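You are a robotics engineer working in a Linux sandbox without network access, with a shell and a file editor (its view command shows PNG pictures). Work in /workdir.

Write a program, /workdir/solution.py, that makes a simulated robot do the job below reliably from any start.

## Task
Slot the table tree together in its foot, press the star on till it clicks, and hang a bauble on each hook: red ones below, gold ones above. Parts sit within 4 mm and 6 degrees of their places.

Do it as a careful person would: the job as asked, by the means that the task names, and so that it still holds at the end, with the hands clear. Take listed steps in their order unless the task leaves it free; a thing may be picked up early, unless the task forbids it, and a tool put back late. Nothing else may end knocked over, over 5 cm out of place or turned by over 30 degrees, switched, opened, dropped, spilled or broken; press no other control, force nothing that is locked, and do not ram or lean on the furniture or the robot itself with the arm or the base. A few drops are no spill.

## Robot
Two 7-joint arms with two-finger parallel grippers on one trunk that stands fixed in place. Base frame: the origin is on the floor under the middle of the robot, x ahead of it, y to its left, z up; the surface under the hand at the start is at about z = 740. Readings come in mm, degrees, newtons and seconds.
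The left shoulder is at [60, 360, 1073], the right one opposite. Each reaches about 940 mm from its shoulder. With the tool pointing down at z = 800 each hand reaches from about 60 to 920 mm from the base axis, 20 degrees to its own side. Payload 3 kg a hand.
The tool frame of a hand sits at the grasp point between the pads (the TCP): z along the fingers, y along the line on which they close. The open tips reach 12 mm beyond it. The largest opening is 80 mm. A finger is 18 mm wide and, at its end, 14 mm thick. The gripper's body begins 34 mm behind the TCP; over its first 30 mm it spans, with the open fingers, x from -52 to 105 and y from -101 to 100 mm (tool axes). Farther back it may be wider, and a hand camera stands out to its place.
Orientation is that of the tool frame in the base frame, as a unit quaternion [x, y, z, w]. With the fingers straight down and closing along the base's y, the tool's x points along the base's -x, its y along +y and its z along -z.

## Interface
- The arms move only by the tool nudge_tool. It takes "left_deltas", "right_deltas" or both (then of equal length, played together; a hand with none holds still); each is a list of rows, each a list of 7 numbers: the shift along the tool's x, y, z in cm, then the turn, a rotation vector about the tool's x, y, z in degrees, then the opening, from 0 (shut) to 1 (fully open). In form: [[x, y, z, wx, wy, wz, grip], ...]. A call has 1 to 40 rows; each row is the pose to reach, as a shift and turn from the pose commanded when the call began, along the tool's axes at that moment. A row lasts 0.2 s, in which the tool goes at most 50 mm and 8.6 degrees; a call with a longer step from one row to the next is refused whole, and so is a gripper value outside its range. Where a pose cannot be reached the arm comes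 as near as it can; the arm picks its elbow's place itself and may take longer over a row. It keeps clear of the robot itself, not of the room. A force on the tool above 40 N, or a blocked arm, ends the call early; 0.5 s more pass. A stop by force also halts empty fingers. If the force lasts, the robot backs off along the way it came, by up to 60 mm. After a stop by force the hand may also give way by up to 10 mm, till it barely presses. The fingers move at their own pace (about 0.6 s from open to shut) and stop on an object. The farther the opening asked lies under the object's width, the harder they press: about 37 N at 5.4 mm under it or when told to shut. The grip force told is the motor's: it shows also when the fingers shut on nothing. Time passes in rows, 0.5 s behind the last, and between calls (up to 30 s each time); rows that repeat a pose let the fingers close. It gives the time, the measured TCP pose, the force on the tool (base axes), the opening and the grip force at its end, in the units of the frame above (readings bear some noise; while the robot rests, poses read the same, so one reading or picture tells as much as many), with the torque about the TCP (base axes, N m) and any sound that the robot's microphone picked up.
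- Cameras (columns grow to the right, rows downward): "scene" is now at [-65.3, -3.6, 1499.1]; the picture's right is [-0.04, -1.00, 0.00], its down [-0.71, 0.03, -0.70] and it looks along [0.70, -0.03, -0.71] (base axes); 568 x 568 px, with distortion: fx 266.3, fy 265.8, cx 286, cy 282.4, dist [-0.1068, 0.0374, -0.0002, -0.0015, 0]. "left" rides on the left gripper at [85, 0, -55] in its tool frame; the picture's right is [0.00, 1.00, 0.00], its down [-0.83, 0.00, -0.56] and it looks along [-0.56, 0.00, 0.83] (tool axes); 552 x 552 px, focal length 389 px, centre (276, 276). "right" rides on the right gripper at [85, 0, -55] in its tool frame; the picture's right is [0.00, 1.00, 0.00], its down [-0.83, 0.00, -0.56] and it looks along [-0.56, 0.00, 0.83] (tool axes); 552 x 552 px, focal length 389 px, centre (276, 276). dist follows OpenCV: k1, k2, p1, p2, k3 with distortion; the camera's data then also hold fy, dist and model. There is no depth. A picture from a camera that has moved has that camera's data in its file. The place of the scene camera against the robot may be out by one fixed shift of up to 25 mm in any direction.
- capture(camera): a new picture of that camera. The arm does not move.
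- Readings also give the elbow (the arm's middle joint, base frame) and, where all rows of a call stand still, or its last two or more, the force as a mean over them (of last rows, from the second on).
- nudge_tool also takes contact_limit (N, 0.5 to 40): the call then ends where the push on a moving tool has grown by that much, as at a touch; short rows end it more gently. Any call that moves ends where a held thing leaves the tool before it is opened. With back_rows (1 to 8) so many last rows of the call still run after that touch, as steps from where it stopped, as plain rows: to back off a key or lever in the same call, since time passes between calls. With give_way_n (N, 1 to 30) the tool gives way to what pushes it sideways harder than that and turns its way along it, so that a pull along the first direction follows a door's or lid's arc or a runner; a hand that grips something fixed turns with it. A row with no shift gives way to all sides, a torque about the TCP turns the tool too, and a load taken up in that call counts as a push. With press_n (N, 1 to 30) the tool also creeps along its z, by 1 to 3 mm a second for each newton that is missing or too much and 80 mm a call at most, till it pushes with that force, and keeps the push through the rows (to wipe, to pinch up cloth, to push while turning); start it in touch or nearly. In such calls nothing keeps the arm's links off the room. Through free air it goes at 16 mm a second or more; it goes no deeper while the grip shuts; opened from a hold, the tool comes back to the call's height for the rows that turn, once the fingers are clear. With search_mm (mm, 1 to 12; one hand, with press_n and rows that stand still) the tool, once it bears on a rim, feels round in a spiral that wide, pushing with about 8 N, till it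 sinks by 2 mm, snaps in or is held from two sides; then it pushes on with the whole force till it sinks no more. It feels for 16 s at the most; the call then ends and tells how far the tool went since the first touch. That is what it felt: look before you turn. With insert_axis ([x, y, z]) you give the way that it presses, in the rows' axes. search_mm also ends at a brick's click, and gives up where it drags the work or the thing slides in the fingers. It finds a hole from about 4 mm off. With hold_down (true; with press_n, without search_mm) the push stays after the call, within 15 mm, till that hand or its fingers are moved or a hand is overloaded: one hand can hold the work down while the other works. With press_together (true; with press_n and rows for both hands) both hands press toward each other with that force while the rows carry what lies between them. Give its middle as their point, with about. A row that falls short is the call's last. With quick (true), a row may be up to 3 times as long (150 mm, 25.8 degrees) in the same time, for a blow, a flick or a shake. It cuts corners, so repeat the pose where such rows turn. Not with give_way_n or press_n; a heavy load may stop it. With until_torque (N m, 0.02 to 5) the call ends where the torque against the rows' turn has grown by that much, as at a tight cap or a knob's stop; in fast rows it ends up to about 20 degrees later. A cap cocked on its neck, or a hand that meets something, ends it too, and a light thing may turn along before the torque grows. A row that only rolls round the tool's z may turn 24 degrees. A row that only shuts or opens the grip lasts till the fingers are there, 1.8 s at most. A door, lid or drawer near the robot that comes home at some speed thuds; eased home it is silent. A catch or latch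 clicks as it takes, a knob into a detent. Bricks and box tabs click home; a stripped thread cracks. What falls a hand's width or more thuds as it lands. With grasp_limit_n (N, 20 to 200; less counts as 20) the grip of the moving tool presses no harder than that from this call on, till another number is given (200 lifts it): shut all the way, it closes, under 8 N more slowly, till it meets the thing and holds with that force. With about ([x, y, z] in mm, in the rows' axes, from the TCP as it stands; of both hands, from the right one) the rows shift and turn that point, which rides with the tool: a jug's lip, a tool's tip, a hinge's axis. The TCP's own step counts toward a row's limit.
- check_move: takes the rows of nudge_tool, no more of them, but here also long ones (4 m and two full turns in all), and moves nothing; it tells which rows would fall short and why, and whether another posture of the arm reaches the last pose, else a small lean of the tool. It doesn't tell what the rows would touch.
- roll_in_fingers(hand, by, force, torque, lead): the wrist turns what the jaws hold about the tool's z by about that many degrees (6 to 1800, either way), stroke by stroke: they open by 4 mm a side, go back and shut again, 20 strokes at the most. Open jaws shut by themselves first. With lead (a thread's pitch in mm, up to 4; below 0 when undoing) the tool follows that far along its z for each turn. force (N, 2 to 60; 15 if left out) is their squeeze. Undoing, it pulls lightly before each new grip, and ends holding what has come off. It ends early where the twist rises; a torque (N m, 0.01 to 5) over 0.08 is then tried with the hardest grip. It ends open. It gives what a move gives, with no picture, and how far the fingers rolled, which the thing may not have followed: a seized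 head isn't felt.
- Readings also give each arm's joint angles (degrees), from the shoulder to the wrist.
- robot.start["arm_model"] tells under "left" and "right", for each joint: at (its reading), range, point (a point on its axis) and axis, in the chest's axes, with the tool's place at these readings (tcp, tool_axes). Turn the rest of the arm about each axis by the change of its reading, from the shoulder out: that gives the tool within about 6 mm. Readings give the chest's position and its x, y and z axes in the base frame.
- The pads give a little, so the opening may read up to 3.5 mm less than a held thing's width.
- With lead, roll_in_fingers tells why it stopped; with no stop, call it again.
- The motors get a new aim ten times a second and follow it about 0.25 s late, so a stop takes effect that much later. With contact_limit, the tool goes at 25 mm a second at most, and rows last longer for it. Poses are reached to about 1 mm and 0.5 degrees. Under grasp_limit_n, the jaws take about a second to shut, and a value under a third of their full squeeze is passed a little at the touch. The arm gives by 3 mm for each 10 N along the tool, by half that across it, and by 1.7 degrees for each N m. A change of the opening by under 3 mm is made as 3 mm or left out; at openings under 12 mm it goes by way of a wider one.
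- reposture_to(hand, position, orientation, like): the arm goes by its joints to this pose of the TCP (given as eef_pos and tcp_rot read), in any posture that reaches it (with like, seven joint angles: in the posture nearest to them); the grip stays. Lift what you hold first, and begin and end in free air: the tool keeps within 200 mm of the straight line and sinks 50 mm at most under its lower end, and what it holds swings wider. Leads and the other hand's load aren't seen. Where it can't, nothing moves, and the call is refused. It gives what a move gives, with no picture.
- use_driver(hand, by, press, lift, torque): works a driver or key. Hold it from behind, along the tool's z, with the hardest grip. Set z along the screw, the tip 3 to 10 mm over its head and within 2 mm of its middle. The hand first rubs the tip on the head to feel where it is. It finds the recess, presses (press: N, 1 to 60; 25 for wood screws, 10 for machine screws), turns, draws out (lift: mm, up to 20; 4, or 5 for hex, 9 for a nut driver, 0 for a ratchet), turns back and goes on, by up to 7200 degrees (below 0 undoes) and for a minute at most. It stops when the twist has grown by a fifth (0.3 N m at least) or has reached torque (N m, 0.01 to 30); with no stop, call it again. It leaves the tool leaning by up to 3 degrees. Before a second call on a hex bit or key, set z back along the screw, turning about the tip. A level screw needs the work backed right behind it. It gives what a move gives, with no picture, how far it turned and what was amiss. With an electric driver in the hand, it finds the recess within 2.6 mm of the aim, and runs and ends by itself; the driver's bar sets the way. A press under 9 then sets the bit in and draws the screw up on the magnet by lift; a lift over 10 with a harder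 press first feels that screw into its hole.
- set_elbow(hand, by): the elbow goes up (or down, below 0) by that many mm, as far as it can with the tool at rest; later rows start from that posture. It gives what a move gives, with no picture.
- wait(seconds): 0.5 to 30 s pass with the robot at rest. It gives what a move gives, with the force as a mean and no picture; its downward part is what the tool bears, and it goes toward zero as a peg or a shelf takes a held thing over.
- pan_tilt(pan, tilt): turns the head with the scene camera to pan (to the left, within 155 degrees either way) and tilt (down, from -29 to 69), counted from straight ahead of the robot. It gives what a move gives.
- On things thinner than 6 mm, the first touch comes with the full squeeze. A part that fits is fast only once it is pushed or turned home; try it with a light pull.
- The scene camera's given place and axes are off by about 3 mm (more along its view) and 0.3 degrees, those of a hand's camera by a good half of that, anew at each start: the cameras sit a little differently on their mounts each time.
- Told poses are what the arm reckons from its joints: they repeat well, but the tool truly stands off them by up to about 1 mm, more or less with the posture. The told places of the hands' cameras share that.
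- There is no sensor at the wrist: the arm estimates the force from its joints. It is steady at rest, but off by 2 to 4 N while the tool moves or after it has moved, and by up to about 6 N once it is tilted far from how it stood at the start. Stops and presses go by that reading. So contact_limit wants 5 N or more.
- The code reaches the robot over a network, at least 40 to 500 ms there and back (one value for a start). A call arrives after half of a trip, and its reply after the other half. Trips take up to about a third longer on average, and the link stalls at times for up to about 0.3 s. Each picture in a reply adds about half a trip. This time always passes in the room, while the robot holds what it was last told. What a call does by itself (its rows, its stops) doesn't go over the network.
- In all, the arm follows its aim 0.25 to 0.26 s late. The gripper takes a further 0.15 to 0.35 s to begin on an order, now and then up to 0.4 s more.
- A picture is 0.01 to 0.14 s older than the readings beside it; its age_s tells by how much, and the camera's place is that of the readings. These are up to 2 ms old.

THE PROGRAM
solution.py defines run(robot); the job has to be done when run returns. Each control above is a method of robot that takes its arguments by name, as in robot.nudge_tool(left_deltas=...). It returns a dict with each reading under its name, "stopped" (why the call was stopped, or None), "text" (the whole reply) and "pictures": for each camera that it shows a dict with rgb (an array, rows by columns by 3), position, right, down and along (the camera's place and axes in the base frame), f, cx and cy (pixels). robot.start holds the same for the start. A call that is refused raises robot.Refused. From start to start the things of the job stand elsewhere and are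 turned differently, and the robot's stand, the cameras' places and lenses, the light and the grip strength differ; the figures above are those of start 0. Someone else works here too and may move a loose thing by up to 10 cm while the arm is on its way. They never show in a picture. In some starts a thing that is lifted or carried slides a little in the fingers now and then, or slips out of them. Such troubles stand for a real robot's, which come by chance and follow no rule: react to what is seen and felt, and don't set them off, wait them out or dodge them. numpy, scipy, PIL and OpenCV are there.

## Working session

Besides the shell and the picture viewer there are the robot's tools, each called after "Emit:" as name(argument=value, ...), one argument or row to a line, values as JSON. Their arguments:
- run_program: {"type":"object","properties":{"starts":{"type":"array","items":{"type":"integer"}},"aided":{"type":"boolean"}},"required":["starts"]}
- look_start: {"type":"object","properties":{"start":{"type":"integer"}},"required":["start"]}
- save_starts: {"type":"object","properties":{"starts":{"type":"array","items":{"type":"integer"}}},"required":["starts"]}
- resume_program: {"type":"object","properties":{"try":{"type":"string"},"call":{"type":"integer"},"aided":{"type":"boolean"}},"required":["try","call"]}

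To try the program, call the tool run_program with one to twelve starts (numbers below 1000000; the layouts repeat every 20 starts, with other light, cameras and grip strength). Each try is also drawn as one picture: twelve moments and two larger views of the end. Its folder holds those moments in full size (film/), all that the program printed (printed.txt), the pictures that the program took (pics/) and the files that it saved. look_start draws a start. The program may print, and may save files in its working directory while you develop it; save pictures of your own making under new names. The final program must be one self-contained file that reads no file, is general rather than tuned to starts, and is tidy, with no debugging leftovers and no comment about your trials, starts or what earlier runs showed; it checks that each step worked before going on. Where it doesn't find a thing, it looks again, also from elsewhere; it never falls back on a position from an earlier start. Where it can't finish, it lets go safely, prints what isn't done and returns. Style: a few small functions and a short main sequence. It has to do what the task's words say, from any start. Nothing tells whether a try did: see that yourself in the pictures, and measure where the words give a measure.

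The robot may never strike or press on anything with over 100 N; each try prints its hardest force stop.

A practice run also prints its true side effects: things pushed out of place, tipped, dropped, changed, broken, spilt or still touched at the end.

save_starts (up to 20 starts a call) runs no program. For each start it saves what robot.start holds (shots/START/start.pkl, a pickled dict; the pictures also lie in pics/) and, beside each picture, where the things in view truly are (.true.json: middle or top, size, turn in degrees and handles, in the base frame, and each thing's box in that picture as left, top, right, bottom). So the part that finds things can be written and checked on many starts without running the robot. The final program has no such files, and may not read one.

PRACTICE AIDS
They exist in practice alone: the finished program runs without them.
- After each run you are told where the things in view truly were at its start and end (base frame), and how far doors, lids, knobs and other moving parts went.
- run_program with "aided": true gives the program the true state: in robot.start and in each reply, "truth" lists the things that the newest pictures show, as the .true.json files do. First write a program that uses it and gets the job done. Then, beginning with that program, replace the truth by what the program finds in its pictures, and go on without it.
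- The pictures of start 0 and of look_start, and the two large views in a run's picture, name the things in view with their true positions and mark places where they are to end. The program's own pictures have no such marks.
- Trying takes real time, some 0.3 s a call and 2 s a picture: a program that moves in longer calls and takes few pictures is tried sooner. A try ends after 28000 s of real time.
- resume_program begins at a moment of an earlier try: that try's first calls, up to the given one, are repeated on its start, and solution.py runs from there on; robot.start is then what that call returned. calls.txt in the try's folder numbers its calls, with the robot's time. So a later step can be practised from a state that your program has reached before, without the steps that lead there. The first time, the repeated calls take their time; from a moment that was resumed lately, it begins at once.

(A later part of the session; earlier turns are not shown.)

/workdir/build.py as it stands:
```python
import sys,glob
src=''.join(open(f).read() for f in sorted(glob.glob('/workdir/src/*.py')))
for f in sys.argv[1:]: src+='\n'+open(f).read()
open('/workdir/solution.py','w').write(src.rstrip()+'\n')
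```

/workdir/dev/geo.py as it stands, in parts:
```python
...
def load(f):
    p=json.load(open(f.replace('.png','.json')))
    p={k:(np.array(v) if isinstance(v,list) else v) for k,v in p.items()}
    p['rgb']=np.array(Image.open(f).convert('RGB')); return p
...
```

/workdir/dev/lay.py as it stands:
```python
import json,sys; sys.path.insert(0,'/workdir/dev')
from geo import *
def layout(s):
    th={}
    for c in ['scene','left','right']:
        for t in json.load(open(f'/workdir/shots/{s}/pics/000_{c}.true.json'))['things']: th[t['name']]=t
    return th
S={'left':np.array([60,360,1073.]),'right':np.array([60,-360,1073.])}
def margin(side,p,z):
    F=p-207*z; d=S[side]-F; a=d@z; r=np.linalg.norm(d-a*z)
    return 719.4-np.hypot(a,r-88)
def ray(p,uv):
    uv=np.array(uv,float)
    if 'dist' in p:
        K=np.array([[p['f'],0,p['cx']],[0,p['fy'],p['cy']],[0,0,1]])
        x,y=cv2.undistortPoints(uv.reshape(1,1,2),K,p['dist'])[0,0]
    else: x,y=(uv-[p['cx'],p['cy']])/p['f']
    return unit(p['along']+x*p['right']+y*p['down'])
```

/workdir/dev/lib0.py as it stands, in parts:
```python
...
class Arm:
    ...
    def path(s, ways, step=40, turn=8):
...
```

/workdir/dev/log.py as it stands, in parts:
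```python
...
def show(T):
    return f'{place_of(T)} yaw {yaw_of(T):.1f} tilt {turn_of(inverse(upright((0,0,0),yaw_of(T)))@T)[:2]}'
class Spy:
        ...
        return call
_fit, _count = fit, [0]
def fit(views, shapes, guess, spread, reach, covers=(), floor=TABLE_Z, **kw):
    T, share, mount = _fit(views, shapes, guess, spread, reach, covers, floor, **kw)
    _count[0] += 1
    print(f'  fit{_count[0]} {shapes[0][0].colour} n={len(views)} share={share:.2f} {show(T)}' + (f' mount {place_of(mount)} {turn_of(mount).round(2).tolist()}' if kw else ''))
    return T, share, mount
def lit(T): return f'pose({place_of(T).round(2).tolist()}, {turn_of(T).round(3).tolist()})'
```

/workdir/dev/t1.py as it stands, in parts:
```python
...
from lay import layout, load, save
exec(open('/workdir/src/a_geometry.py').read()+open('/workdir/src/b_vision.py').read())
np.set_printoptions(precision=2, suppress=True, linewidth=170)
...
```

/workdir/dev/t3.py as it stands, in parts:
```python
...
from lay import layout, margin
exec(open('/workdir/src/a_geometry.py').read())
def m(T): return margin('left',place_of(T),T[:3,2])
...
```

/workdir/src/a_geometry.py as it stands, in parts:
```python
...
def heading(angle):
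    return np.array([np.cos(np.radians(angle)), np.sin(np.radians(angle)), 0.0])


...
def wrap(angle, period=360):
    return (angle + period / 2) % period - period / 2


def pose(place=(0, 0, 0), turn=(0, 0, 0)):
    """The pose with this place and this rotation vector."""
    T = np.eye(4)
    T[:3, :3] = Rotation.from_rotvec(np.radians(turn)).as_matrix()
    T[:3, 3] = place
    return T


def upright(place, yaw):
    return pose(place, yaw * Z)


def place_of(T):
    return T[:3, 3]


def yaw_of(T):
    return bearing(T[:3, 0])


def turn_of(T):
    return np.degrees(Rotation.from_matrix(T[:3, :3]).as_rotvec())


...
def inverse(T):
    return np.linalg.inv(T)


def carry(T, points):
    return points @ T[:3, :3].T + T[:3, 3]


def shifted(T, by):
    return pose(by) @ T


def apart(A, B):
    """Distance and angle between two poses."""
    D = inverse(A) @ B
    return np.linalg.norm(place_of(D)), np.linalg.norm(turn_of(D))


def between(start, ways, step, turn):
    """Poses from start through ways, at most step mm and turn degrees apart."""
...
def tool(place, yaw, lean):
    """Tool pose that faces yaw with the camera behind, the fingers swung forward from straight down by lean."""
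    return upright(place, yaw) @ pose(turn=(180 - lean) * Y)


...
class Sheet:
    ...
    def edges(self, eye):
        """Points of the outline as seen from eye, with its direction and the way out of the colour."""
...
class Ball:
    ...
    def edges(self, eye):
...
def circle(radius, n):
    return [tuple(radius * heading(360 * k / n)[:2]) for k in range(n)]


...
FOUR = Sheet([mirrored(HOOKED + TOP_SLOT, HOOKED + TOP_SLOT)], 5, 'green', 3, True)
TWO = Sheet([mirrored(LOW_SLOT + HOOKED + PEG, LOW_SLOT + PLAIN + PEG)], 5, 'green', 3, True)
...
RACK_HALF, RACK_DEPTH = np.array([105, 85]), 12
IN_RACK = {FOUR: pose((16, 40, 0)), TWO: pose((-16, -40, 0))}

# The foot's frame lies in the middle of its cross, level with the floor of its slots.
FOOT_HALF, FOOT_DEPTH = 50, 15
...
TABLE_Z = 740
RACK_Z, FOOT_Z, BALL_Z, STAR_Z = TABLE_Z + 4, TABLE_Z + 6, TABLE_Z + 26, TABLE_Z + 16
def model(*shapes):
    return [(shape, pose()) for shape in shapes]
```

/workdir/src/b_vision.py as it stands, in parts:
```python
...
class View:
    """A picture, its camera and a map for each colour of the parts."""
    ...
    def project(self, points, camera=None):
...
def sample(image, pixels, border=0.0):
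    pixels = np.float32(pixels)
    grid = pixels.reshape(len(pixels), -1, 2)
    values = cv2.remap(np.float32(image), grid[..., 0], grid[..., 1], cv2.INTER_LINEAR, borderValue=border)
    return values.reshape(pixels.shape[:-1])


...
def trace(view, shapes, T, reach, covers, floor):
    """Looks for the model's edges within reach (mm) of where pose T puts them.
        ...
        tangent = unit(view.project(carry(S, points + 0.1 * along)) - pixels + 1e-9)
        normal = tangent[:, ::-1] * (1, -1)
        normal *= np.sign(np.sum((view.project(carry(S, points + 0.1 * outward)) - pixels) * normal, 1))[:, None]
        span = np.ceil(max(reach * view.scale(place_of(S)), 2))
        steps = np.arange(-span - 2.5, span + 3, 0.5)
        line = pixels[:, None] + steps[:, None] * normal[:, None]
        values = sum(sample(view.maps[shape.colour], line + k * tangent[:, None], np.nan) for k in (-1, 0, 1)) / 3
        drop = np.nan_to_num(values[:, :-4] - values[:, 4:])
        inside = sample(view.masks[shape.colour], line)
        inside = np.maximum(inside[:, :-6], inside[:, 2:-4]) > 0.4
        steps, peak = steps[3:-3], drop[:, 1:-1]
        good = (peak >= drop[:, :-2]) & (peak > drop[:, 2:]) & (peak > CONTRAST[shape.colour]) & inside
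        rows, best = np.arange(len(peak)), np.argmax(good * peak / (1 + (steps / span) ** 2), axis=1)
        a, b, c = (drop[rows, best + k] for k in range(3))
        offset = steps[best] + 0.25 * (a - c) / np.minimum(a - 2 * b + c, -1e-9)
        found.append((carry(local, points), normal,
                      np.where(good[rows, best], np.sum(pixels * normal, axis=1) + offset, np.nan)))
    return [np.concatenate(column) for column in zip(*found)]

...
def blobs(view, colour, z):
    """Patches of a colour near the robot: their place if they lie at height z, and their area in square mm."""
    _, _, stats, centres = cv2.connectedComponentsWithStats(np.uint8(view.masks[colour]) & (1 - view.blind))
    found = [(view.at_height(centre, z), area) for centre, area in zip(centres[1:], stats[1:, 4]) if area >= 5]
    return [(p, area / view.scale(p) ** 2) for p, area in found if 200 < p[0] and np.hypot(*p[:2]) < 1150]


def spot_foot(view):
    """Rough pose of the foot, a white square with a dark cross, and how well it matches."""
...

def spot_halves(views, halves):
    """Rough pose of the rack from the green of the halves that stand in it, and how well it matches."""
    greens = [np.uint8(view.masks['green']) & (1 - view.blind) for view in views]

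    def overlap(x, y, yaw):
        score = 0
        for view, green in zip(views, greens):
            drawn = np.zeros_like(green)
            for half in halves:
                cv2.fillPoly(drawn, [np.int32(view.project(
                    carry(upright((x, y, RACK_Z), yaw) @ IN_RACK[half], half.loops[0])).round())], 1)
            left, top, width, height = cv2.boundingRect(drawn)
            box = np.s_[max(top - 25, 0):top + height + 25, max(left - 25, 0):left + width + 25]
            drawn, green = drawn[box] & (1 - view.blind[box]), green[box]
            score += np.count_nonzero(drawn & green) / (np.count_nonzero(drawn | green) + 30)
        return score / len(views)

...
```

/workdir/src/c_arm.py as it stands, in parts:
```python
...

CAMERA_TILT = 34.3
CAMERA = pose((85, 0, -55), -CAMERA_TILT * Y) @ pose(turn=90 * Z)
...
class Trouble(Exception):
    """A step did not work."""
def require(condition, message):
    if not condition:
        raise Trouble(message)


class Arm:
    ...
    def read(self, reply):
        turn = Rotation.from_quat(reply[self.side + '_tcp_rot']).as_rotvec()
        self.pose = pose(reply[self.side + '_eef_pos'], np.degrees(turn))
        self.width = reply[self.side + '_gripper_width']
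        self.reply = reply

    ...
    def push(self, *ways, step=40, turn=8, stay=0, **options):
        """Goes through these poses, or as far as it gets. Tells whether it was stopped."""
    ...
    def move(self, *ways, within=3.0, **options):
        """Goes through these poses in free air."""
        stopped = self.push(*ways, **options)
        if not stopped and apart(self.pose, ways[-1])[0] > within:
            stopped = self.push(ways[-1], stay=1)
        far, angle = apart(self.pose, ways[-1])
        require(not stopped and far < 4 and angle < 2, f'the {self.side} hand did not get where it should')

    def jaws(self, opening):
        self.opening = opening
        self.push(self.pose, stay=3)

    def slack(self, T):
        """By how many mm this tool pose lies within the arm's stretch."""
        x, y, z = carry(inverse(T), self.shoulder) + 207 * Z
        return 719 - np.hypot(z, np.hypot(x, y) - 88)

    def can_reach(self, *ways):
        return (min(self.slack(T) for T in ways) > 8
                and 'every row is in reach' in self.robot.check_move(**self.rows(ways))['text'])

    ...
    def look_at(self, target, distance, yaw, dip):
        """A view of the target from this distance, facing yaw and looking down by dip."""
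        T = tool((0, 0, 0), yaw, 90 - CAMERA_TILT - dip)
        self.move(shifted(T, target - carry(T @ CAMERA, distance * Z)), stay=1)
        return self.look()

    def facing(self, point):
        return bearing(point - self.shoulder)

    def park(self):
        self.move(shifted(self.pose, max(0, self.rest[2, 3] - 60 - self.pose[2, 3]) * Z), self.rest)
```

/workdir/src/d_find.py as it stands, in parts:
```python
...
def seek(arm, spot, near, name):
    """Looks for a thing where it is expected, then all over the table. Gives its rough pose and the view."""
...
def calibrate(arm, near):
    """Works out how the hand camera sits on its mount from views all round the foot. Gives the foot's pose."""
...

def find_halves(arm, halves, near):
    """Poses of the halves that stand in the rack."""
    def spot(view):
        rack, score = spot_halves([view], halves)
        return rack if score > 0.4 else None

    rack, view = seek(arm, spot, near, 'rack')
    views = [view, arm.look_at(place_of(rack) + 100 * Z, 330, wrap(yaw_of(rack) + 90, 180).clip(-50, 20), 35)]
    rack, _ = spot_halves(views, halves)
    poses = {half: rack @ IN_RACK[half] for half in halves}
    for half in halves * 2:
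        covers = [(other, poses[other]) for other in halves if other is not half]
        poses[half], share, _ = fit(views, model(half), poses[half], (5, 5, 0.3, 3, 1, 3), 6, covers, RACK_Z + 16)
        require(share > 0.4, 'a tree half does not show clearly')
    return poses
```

Emit:
resume_program(
  try="008_start2",
  call=32,
)

```text
start 2: the program ran to its end; ended at 76 s after 37 calls; force stops 0; side effects: tree lower is still touched; picture: runs/012_start2/film.png
truly, at the start (base frame, mm): tree foot middle [706.0, 0.0, 750.0], turned -141.0 degrees; four-hook tree half middle [789.0, 175.0, 844.0], turned -149.0 degrees; two-hook tree half middle [766.0, 255.0, 850.0], turned -149.0 degrees; hanging bauble middle [485.0, -49.0, 776.0], turned -129.0 degrees; hanging bauble middle [493.0, -134.0, 776.0], turned -129.0 degrees; hanging bauble middle [447.0, -96.0, 776.0], turned -129.0 degrees; hanging bauble middle [531.0, -87.0, 776.0], turned -129.0 degrees; hanging bauble middle [408.0, -142.0, 776.0], turned -129.0 degrees; hanging bauble middle [455.0, -180.0, 776.0], turned -129.0 degrees; tree star middle [539.0, -172.0, 785.0], turned 141.0 degrees; bauble board middle [493.0, -134.0, 751.0], turned -129.0 degrees; tree board middle [782.0, 218.0, 748.0], turned -149.0 degrees
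truly, at the end (base frame, mm): tree foot middle [706.0, 0.0, 750.0], turned -141.0 degrees; four-hook tree half middle [704.0, 2.0, 897.0], turned -141.0 degrees; two-hook tree half middle [766.0, 255.0, 850.0], turned -149.0 degrees; hanging bauble middle [485.0, -49.0, 776.0], turned -129.0 degrees; hanging bauble middle [493.0, -134.0, 776.0], turned -129.0 degrees; hanging bauble middle [447.0, -96.0, 776.0], turned -129.0 degrees; hanging bauble middle [531.0, -87.0, 776.0], turned -129.0 degrees; hanging bauble middle [408.0, -142.0, 776.0], turned -129.0 degrees; hanging bauble middle [455.0, -180.0, 776.0], turned -129.0 degrees; tree star middle [539.0, -172.0, 785.0], turned 141.0 degrees; bauble board middle [493.0, -134.0, 751.0], turned -129.0 degrees; tree board middle [782.0, 218.0, 748.0], turned -149.0 degrees
[0. 0. 0.] [0. 0. 0.] err [0.01, -0.23, -0.35] [0.04, -0.1, -0.01]
[0. 0. 0.] [0. 0. 0.] err [0.06, -0.23, -0.27] [0.0, 0.0, 0.0]
[0.  0.1 0. ] [0. 0. 0.] err [0.01, -0.33, -0.35] [0.04, -0.1, -0.01]
[0.  0.1 0. ] [0. 0. 0.] err [0.01, -0.43, -0.35] [0.04, -0.1, -0.01]
[0.  0.1 0. ] [0. 0. 0.] err [0.06, -0.53, -0.27] [0.04, -0.1, -0.01]
[0.  0.2 0. ] [0. 0. 0.] err [0.01, -0.73, -0.35] [0.04, -0.1, -0.01]
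[0.  0.2 0. ] [0. 0. 0.] err [0.01, -0.93, -0.35] [0.04, -0.1, -0.01]
[0.  0.3 0. ] [0. 0. 0.] err [-0.3, 0.26, -1.09] [0.0, 0.0, 0.0]
[0.  0.3 0. ] [0. 0. 0.] err [-0.2, -0.12, -1.03] [0.04, -0.1, -0.01]
[0.  0.5 0. ] [0. 0. 0.] err [-0.2, -0.62, -1.03] [0.04, -0.1, -0.01]
[ 0.  -0.5  0. ] [0. 0. 0.] err [-0.2, -0.12, -1.03] [0.04, -0.1, -0.01]
[0.  0.5 0. ] [0. 0. 0.] err [-0.2, -0.62, -1.03] [0.0, 0.0, 0.0]
[0. 1. 0.] [0. 0. 0.] err [-0.56, -0.03, -1.16] [0.04, -0.1, -0.01]
[ 0. -1.  0.] [0. 0. 0.] err [-0.44, -0.59, -0.89] [0.04, -0.1, -0.01]
[0. 1. 0.] [0. 0. 0.] err [-0.33, -0.09, -0.6] [0.04, -0.1, -0.01]
[0. 1. 0.] [0. 0. 0.] err [0.53, -0.27, -0.86] [0.0, 0.0, 0.0]
[0. 2. 0.] [0. 0. 0.] err [-0.2, -0.33, -0.54] [0.04, -0.1, -0.01]
[ 0. -2.  0.] [0. 0. 0.] err [-0.19, 0.34, -0.1] [-0.1, -0.04, 0.03]
[0. 5. 0.] [0. 0. 0.] err [-0.04, -0.24, -0.96] [0.04, -0.1, -0.01]
[ 0. -5.  0.] [0. 0. 0.] err [-0.25, 0.47, -0.52] [0.04, -0.1, -0.01]
[ 0. 20.  0.] [0. 0. 0.] err [0.5, -0.26, -0.59] [0.04, -0.1, -0.01]
[  0. -20.   0.] [0. 0. 0.] err [-0.15, -0.28, -1.04] [-0.06, 0.37, -0.21]
[0. 0. 0.] [0.1 0.  0. ] err [0.06, 0.15, -0.47] [-0.16, 0.37, -0.21]
[0. 0. 0.] [0.1 0.  0. ] err [0.01, 0.15, -0.56] [-0.26, 0.37, -0.21]
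[0. 0. 0.] [0.2 0.  0. ] err [0.13, 0.21, -0.51] [-0.12, -0.0, -0.34]
[0. 0. 0.] [0.3 0.  0. ] err [-0.05, -0.11, -1.33] [0.06, 0.25, -0.09]
[0. 0. 0.] [-0.3  0.   0. ] err [-0.06, 0.13, -0.98] [0.36, 0.25, -0.09]
[0. 0. 0.] [0.5 0.  0. ] err [-0.11, 0.13, -1.06] [-0.14, 0.25, -0.09]
[0. 0. 0.] [-0.5  0.   0. ] err [-0.11, 0.13, -1.06] [0.36, 0.25, -0.09]
[0. 0. 0.] [1. 0. 0.] err [-0.09, 0.18, -1.19] [0.16, 0.16, -0.04]
[0. 0. 0.] [-1.  0.  0.] err [-0.05, -0.07, -0.76] [0.37, 0.27, -0.05]
[0. 0. 0.] [3. 0. 0.] err [-0.42, 0.12, -0.32] [0.11, 0.22, -0.19]
[0. 0. 0.] [-3.  0.  0.] err [-0.47, -0.43, -0.28] [0.16, 0.33, -0.26]
[0. 0. 5.] [0. 0. 0.] err [-0.16, -0.3, -1.19] [0.16, 0.33, -0.26]
[0. 0. 5.] [0. 0. 0.] err [-0.25, 0.35, -1.19] [0.16, 0.33, -0.26]
[  0.   0. -10.] [0. 0. 0.] err [-0.26, -0.13, -0.98] [0.16, 0.33, -0.26]
```

```bash
cd /workdir; python - <<'E'
s=open('dev/log.py').read()
s=s.replace("    return T, share, mount\n","    overlay(views, shapes, T, covers, floor, f'fit{_count[0]}')\n    return T, share, mount\n")
s=s.replace("_fit, _count = fit, [0]","""_init = View.__init__
def _keep(self, picture, mount=None):
    _init(self, picture, mount); self.rgb = np.asarray(picture['rgb'])
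View.__init__ = _keep
def overlay(views, shapes, T, covers, floor, name):
    out = []
    for v in views:
        pts, nrm, edge = trace(v, shapes, T, 0.5, covers, floor)
        allp = np.concatenate([v.project(carry(T @ l, sh.edges(carry(inverse(T @ l), place_of(v.pose)))[0])).reshape(-1, 2) for sh, l in shapes] + [v.project(place_of(T))[None]])
        lo, hi = np.maximum(allp.min(0) - 25, 0).astype(int), np.minimum(allp.max(0) + 25, 551).astype(int)
        if min(hi - lo) < 5: continue
        k = min(6, 480 / max(hi - lo)); im = v.rgb.copy(); im[v.blind > 0] //= 2
        im = cv2.resize(np.ascontiguousarray(im[lo[1]:hi[1], lo[0]:hi[0], ::-1]), None, fx=k, fy=k, interpolation=cv2.INTER_CUBIC)
        px = v.project(carry(T, pts))
        for p, m in zip(px, np.sum(px * nrm, 1) - edge):
            cv2.circle(im, tuple(int(c) for c in ((p - lo + 0.5) * k - 0.5).round()), 1, (255, 255, 0) if abs(m) < 1.2 else (255, 0, 255), -1)
        pad = np.zeros((484, im.shape[1] + 4, 3), np.uint8); pad[:im.shape[0], :im.shape[1]] = im[:484]; out.append(pad)
    if out: cv2.imwrite(name + '.jpg', np.hstack(out), [1, 88])
_fit, _count = fit, [0]""")
open('dev/log.py','w').write(s)
E
cat > dev/off.py <<'E'
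# offline helpers
import sys,glob,json; sys.path.insert(0,'/workdir/dev')
from geo import load
from lay import layout
exec(''.join(open(f).read() for f in sorted(glob.glob('/workdir/src/*.py'))))
exec(open('/workdir/dev/log.py').read())
import os; os.chdir('/workdir/pics')
E
cat > dev/t4.py <<'E'
exec(open('/workdir/dev/off.py').read())
import glob
f=sorted(glob.glob('/workdir/runs/008_start2/pics/*_right.png')); print(f[-1])
v=View(load(f[-1]),pose([0.88, -1.45, 2.26], [0.029, 0.047, 0.075]))
fit([v],model(FOUR),upright((708.9,0.7,786.6),160.5),(4,1.5,4,.5,3,.5),8)
f=sorted(glob.glob('/workdir/runs/008_start2/pics/*_left.png')); print(f)
vs=[View(load(x),pose([1.93, -1.45, -0.46], [0.077, -0.103, -0.086])) for x in f[5:7]]
A=upright((789.7,175.3,743.4),-148.7); B=upright((775.3,260.1,743.4),-148.7)
fit(vs,model(TWO),B,(5, 5, 0.3, 3, 1, 3), 6, [(FOUR,A)],760)
import cv2
cv2.imwrite('m.png',np.hstack([cv2.imread('fit1.jpg'),cv2.imread('fit2.jpg')]))
E
python dev/t4.py
```

```text
/workdir/runs/008_start2/pics/035_right.png
  fit1 green n=1 share=0.55 [709.    1.  786.6] yaw 160.5 tilt [0.1 0.3]
['/workdir/runs/008_start2/pics/000_left.png', '/workdir/runs/008_start2/pics/014_left.png', '/workdir/runs/008_start2/pics/016_left.png', '/workdir/runs/008_start2/pics/019_left.png', '/workdir/runs/008_start2/pics/021_left.png', '/workdir/runs/008_start2/pics/023_left.png', '/workdir/runs/008_start2/pics/026_left.png', '/workdir/runs/008_start2/pics/039_left.png', '/workdir/runs/008_start2/pics/041_left.png']
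  fit2 green n=2 share=0.72 [775.3 260.1 743.4] yaw -148.7 tilt [0. 0.]
```

View /workdir/pics/m.png

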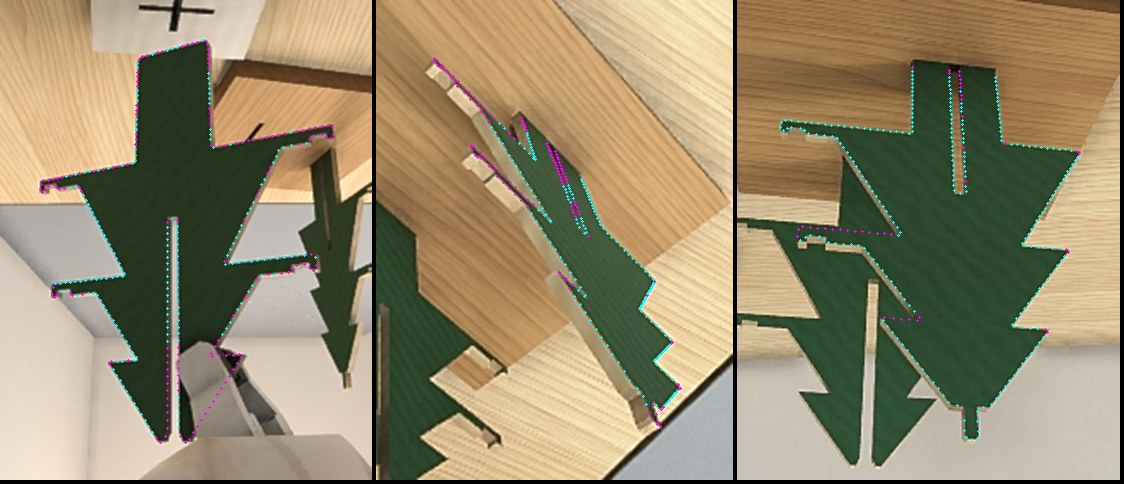

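```bash
cd /workdir; cat > dev/t4.py <<'E'
exec(open('/workdir/dev/off.py').read())
f=sorted(glob.glob('/workdir/runs/008_start2/pics/*_right.png')); print(json.load(open(f[-1].replace('png','json'))))
for sp in ((4,1.5,4,.5,3,.5),(4,4,4,2,3,2)):
    v=View(load(f[-1]),pose([0.88, -1.45, 2.26], [0.029, 0.047, 0.075]))
    T=upright((708.9,0.7,786.6),160.5)
    for k in range(3): T,_,_=fit([v],model(FOUR),T,sp,5)
cv2.imwrite('m.png',np.hstack([cv2.imread('fit3.jpg'),cv2.imread('fit6.jpg')]))
E
python dev/t4.py
```

```text
{'position': [494.9, -211.2, 983.1], 'right': [-0.7072, 0.707, -0.0003], 'down': [0.3018, 0.3022, 0.9043], 'along': [0.6393, 0.6394, -0.4271], 'f': 388.9, 'cx': 276.0, 'cy': 276.0, 'age_s': 0.014}
  fit1 green n=1 share=0.56 [709.1   1.  786.6] yaw 160.5 tilt [0.1 0.3]
  fit2 green n=1 share=0.56 [709.1   1.  786.6] yaw 160.5 tilt [0.1 0.3]
  fit3 green n=1 share=0.56 [709.1   1.  786.6] yaw 160.5 tilt [0.1 0.3]
  fit4 green n=1 share=0.56 [709.1   1.  786.6] yaw 160.5 tilt [0.1 0.3]
  fit5 green n=1 share=0.56 [709.1   1.  786.6] yaw 160.5 tilt [0.1 0.3]
  fit6 green n=1 share=0.56 [709.2   1.1 786.6] yaw 160.5 tilt [0.1 0.3]
```

```bash
cd /workdir; cat > dev/t4.py <<'E'
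exec(open('/workdir/dev/off.py').read())
f=sorted(glob.glob('/workdir/runs/008_start2/pics/*_right.png'))
v=View(load(f[-1]),pose([0.88, -1.45, 2.26], [0.029, 0.047, 0.075]))
T,_,_=fit([v],model(FOUR),upright((708.9,0.7,786.6),160.5),(4,4,4,2,3,2),5)
pts,n,e=trace(v,model(FOUR),T,2,(),0); m=e-np.sum(v.project(carry(T,pts))*n,1)
print(np.isnan(m).mean())
for p,x in list(zip(pts,m))[::5]: print(p[[0,2]].round().tolist(),round(x,1),end='; ')
px=v.project(carry(T,np.array([[22,2.5,30.]])))[0].round().astype(int); print(v.rgb[px[1],px[0]-5:px[0]+6].tolist())
E
python dev/t4.py
```

```text
  fit1 green n=1 share=0.56 [709.1   1.  786.6] yaw 160.5 tilt [0.1 0.3]
0.4418604651162791
[21.0, 1.0] nan; [22.0, 16.0] nan; [22.0, 31.0] -0.2; [22.0, 46.0] nan; [22.0, 61.0] 0.1; [33.0, 66.0] -0.0; [48.0, 66.0] nan; [64.0, 66.0] -0.3; [79.0, 66.0] nan; [80.0, 72.0] nan; [67.0, 73.0] -0.3; [54.0, 80.0] -0.0; [46.0, 93.0] nan; [38.0, 106.0] nan; [30.0, 119.0] -0.3; [34.0, 126.0] -0.1; [49.0, 126.0] -0.0; [65.0, 126.0] -0.3; [66.0, 132.0] nan; [54.0, 133.0] -0.8; [40.0, 137.0] -0.1; [30.0, 150.0] nan; [21.0, 162.0] nan; [29.0, 166.0] nan; [27.0, 174.0] nan; [18.0, 187.0] nan; [8.0, 199.0] nan; [3.0, 188.0] -0.4; [3.0, 174.0] nan; [3.0, 158.0] -0.5; [3.0, 144.0] -0.2; [3.0, 128.0] -0.1; [3.0, 114.0] -0.0; [0.0, 100.0] -1.2; [-3.0, 114.0] -0.3; [-3.0, 128.0] -0.2; [-3.0, 144.0] -0.2; [-3.0, 158.0] 0.1; [-3.0, 174.0] nan; [-3.0, 188.0] nan; [-8.0, 199.0] nan; [-18.0, 187.0] -0.1; [-27.0, 174.0] 0.1; [-29.0, 166.0] -0.4; [-21.0, 162.0] -0.0; [-30.0, 150.0] 0.1; [-40.0, 137.0] 0.1; [-54.0, 133.0] -0.6; [-66.0, 132.0] nan; [-65.0, 126.0] 0.1; [-49.0, 126.0] -0.0; [-34.0, 126.0] -0.3; [-30.0, 119.0] -0.1; [-38.0, 106.0] 0.0; [-46.0, 93.0] -0.1; [-54.0, 80.0] 0.1; [-67.0, 73.0] nan; [-80.0, 72.0] nan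; [-79.0, 66.0] nan; [-64.0, 66.0] nan; [-48.0, 66.0] nan; [-33.0, 66.0] nan; [-22.0, 61.0] -0.3; [-22.0, 46.0] -0.0; [-22.0, 31.0] nan; [-22.0, 16.0] nan; [-21.0, 1.0] nan; [-6.0, 0.0] nan; [9.0, 0.0] nan; [[37, 54, 32], [38, 55, 33], [39, 54, 33], [38, 47, 25], [59, 56, 31], [128, 111, 83], [144, 119, 88], [127, 102, 75], [97, 76, 53], [83, 64, 44], [80, 59, 39]]
```

```bash
cd /workdir; python - <<'E'
s=open('src/b_vision.py').read()
s=s.replace('''        inside = sample(view.masks[shape.colour], line)
        inside = np.maximum(inside[:, :-6], inside[:, 2:-4]) > 0.4
''','''        inside = sum(sample(view.masks[shape.colour], line[:, 3:-3] - k * normal[:, None]) for k in (1, 2, 3)) > 0.4
''')
open('src/b_vision.py','w').write(s)
E
python dev/t4.py | head -2
```

```text
  fit1 green n=1 share=0.79 [709.3   1.3 786.5] yaw 160.3 tilt [0.  0.3]
0.19767441860465115
```

```bash
cd /workdir; python - <<'E'
s=open('src/a_geometry.py').read()
s=s.replace("IN_RACK = {FOUR: pose((16, 40, 0)), TWO: pose((-16, -40, 0))}\n","IN_RACK = {FOUR: pose((16, 40, 0)), TWO: pose((-16, -40, 0))}\nIN_FOOT = {FOUR: pose(), TWO: pose(turn=-90 * Z)}\n")
open('src/a_geometry.py','w').write(s)
s=open('src/b_vision.py').read()
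s=s.replace('''def spot_halves(views, halves):
    """Rough pose of the rack from the green of the halves that stand in it, and how well it matches."""''','''def spot_halves(views, seats):
    """Rough pose of the rack or the foot from the green of the halves in their seats, and how well it matches."""''')
s=s.replace("            for half in halves:\n","            for half, seat in seats.items():\n").replace("@ IN_RACK[half], half","@ seat, half")
open('src/b_vision.py','w').write(s)
s=open('src/d_find.py').read()
s=s[:s.index('def find_halves')]+'''def find_halves(arm, seats, near):
    """Poses of halves that stand together in these seats of the rack or the foot."""
    def spot(view):
        holder, score = spot_halves([view], seats)
        return holder if score > 0.45 else None

    holder, view = seek(arm, spot, [p + 60 * Z for p in near], 'tree half')
    ahead = arm.facing(place_of(holder))
    aside = np.clip(wrap(yaw_of(holder) + 90 - ahead, 180), -30, 30)
    views = [view, arm.look_at(place_of(holder) + 100 * Z, 330, ahead + aside, 33)]
    holder, _ = spot_halves(views, seats)
    poses = {half: holder @ seat for half, seat in seats.items()}
    for half in list(seats) * len(seats):
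        covers = [(other, T) for other, T in poses.items() if other is not half]
        poses[half], share, _ = fit(views, model(half), poses[half], (5, 5, 3, 3, 1, 3), 6, covers, FOOT_Z + 18)
        require(share > 0.4, 'a tree half does not show clearly')
    return poses


'''
open('src/d_find.py','w').write(s)
s=open('src/c_arm.py').read()
s=s.replace('''    def park(self):
        self.move(shifted(self.pose, max(0, self.rest[2, 3] - 60 - self.pose[2, 3]) * Z), self.rest)
''','''    def travel(self, goal, **options):
        """Goes to a pose by way of a height that clears everything on the table."""
        self.move(*(shifted(T, max(0, CLEAR_Z - T[2, 3]) * Z) for T in (self.pose, goal)), goal, **options)

    def take(self, grasp, opening, width):
        """Comes in along the fingers and shuts them on something of this width."""
        self.opening = opening
        self.travel(grasp @ pose(-45 * Z))
        self.move(grasp, step=12)
        self.jaws(0)
        require(self.holds(width), 'the grasp missed')

    def holds(self, width):
        return width - 3.5 < self.width < width + 1.5

    def let_go(self, opening):
        self.jaws(opening)
        self.move(self.pose @ pose(-45 * Z), step=15)
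''').replace("CAMERA_TILT = 34.3","CLEAR_Z, CAMERA_TILT = TABLE_Z + 290, 34.3")
s=s.replace("self.move(shifted(T, target - carry(T @ CAMERA, distance * Z)), stay=1)","self.opening = 80\n        self.travel(shifted(T, target - carry(T @ CAMERA, distance * Z)), stay=1)")
open('src/c_arm.py','w').write(s)
E
cat > src/e_tree.py <<'E'
# ---------------------------------------------------------------- slotting the halves together

def crown_grasp(lean, back=0):
    """Grasp on the faces of a half's crown, beside its middle, where the other half leaves room for the fingers."""
    return tool((17 + lean / 13, 0, 181 - lean / 5), 180, lean) @ pose(-back * Z)


CROWN_GRASPS = [crown_grasp(lean) for lean in (30, 45, 15)]
DRAG_GRASPS = [(tool((0, -6.5, 52), 90, 50), 80, 44), (crown_grasp(45, 6), 32, 5), (crown_grasp(30, 4), 32, 5)]
RACK_OUTLINE = np.array([(x, y, 0) for x in np.linspace(-105, 105, 11) for y in np.linspace(-85, 85, 9)]
                        + [(-16, -170, 0)])


def crown_slack(arm, half_pose):
    return max(arm.slack(half_pose @ grasp) for grasp in CROWN_GRASPS)


def rack_goal(arm, half, rack, home, foot):
    """The pose nearest to its home, clear of the foot, at which the rack has this half well within reach."""
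    def gap(T):
        return np.abs(carry(inverse(foot) @ T, RACK_OUTLINE)[:, :2]).max(axis=1).min() - FOOT_HALF

    back = arm.facing(place_of(home)) + 180
    moves = itertools.product(range(0, 200, 8), range(-20, 21, 10), range(-60, 61, 10))
    for far, turn, way in sorted(moves, key=lambda move: max(move[0], 1.7 * abs(move[1])) + 0.1 * move[0]):
        goal = shifted(home, far * heading(back + way)) @ pose(turn=turn * Z)
        if (crown_slack(arm, goal @ IN_RACK[half]) > 24
                and min(map(gap, between(rack, [goal], 10, 5))) > min(12, gap(rack) - 1)):
            return goal
    raise Trouble('there is no room to slide the rack within reach')


def slide_rack(arm, handle, goal):
    """Slides the rack to a goal by the two-hook half, which stands in it at the pose handle."""
    for grasp, opening, width in DRAG_GRASPS:
        start, end = handle @ grasp, goal @ IN_RACK[TWO] @ grasp
        if arm.can_reach(start @ pose(-45 * Z), start, end):
            arm.take(start, opening, width)
            arm.move(shifted(end, (start[2, 3] - end[2, 3]) * Z), step=8, turn=2.5)
            return arm.let_go(opening)
    raise Trouble('the rack is out of reach')


def bring_within_reach(arm, half, rack, foot):
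    """Slides the rack, if need be, so that the half can be taken and the rack is left near its home."""
    seats = IN_RACK if half is FOUR else {TWO: IN_RACK[TWO]}
    for _ in range(3):
        poses = find_halves(arm, seats, rack.near)
        now = poses[TWO] @ inverse(IN_RACK[TWO])
        now = upright(place_of(now), yaw_of(now))
        rack.near = [place_of(now)]
        home = now if rack.home is None else rack.home
        far, angle = apart(home, now)
        if crown_slack(arm, poses[half]) > 12 and (half is FOUR or (far < 44 and angle < 26)):
            return poses[half]
        rack.home, goal = home, rack_goal(arm, half, now, home, foot)
        slide_rack(arm, poses[TWO], goal)
        rack.near = [place_of(goal)]
    raise Trouble('the rack does not follow the hand')


def inspect_half(left, right, half, held, foot):
    """Shows the held half to the other hand's camera. Gives its pose in the tool's frame."""
    shown = upright(place_of(foot) + 60 * heading(170) + (60 if half is FOUR else 225) * Z, 160)
    left.move(shifted(left.pose, max(0, (shown @ inverse(held))[2, 3] - left.pose[2, 3]) * Z),
              shown @ inverse(held), step=25, turn=6)
    view = right.look_at(place_of(shown) + 90 * Z, 340, 50, 25)
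    seen, share, _ = fit([view], model(half), left.pose @ held, (4, 2, 4, 0.5, 4, 0.5), 10)
    right.travel(right.rest)
    require(left.holds(5) and share > 0.45, 'the half is not in the hand')
    slip = inverse(left.pose @ held) @ seen
    print('slip', show(slip))
    return held @ pose(place_of(slip) * (1, 0, 1), turn_of(slip) * Y)


def lower_half(arm, held, seat, rim, misses):
    """Lowers the held half into its seat from above the rim, feeling for the slot. Tells whether it went home."""
    for miss in misses:
        goal = seat @ pose((*miss, 0))
        arm.move(shifted(goal, (rim + 6) * Z) @ inverse(held), step=10, stay=1)
        down = place_of(goal) - place_of(arm.pose @ held)
        arm.push(shifted(arm.pose, down + (rim + 4) * Z), shifted(arm.pose, down - 4 * Z), step=1.5, contact_limit=6)
        height = (inverse(seat) @ arm.pose @ held)[2, 3]
        print('lower', miss, height)
        if height < 6:
            return True
    return False


E
cat > dev/ex6.py <<'E'
from types import SimpleNamespace
def run(robot):
    robot = Spy(robot)
    L, R = Arm(robot, 'left'), Arm(robot, 'right')
    scene = View(robot.start['pictures']['scene'])
    foot, _ = spot_foot(scene)
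    L.travel(L.rest)
    footR = calibrate(R, [place_of(foot)]); R.travel(R.rest)
    foot = calibrate(L, [place_of(footR)])
    foot = foot @ pose(turn=90 * round((-135 - yaw_of(foot)) / 90) * Z)
    green = max(blobs(scene, 'green', RACK_Z + 105), key=lambda b: b[1])[0]
    rack = SimpleNamespace(near=[green - 105 * Z], home=None)
    for half in (FOUR, TWO):
        if half is TWO:
            four = find_halves(L, {FOUR: pose()}, [place_of(foot)])[FOUR]
            print('four in foot', show(inverse(foot) @ four))
        P = bring_within_reach(L, half, rack, foot)
        seat = foot @ IN_FOOT[half]
        g = next(g for g in CROWN_GRASPS if L.can_reach(P @ g @ pose(-45 * Z), P @ g, shifted(P @ g, 60 * Z), shifted(seat @ g, 60 * Z), seat @ g))
        L.take(P @ g, 32, 5)
        held = inverse(L.pose) @ P
        L.move(shifted(L.pose, 25 * Z), step=6)
        held = inspect_half(L, R, half, held, foot)
        if half is FOUR:
            L.move(shifted(seat, 60 * Z) @ inverse(held), step=25, turn=6)
            ok = lower_half(L, held, seat, 16, [(0, y) for y in (0, 0, 1, -1, 2, -2)])
        else:
            seat = upright(np.append(carry(four, 100 * Z)[:2], four[2, 3]), yaw_of(four) - 90)
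            L.move(shifted(seat, 225 * Z) @ inverse(held), step=25, turn=6)
            L.move(shifted(seat, 206 * Z) @ inverse(held), step=10, stay=1)
            L.push(shifted(seat, 22 * Z) @ inverse(held), step=3, contact_limit=8)
            print('two', show(inverse(seat) @ L.pose @ held))
            ok = lower_half(L, held, seat, 16, [(0, y) for y in (0, 0, 1, -1, 2, -2)])
        if not ok: return
        L.let_go(32)
    L.travel(L.rest)
    t = find_halves(R, IN_FOOT, [place_of(foot)])
    R.travel(R.rest)
    print('STATE', lit(L.mount), ',', lit(R.mount), ',', lit(foot), ',', lit(t[FOUR]), ',', lit(t[TWO]))
E
python build.py dev/log.py dev/ex6.py
```

```text
(no output)
```

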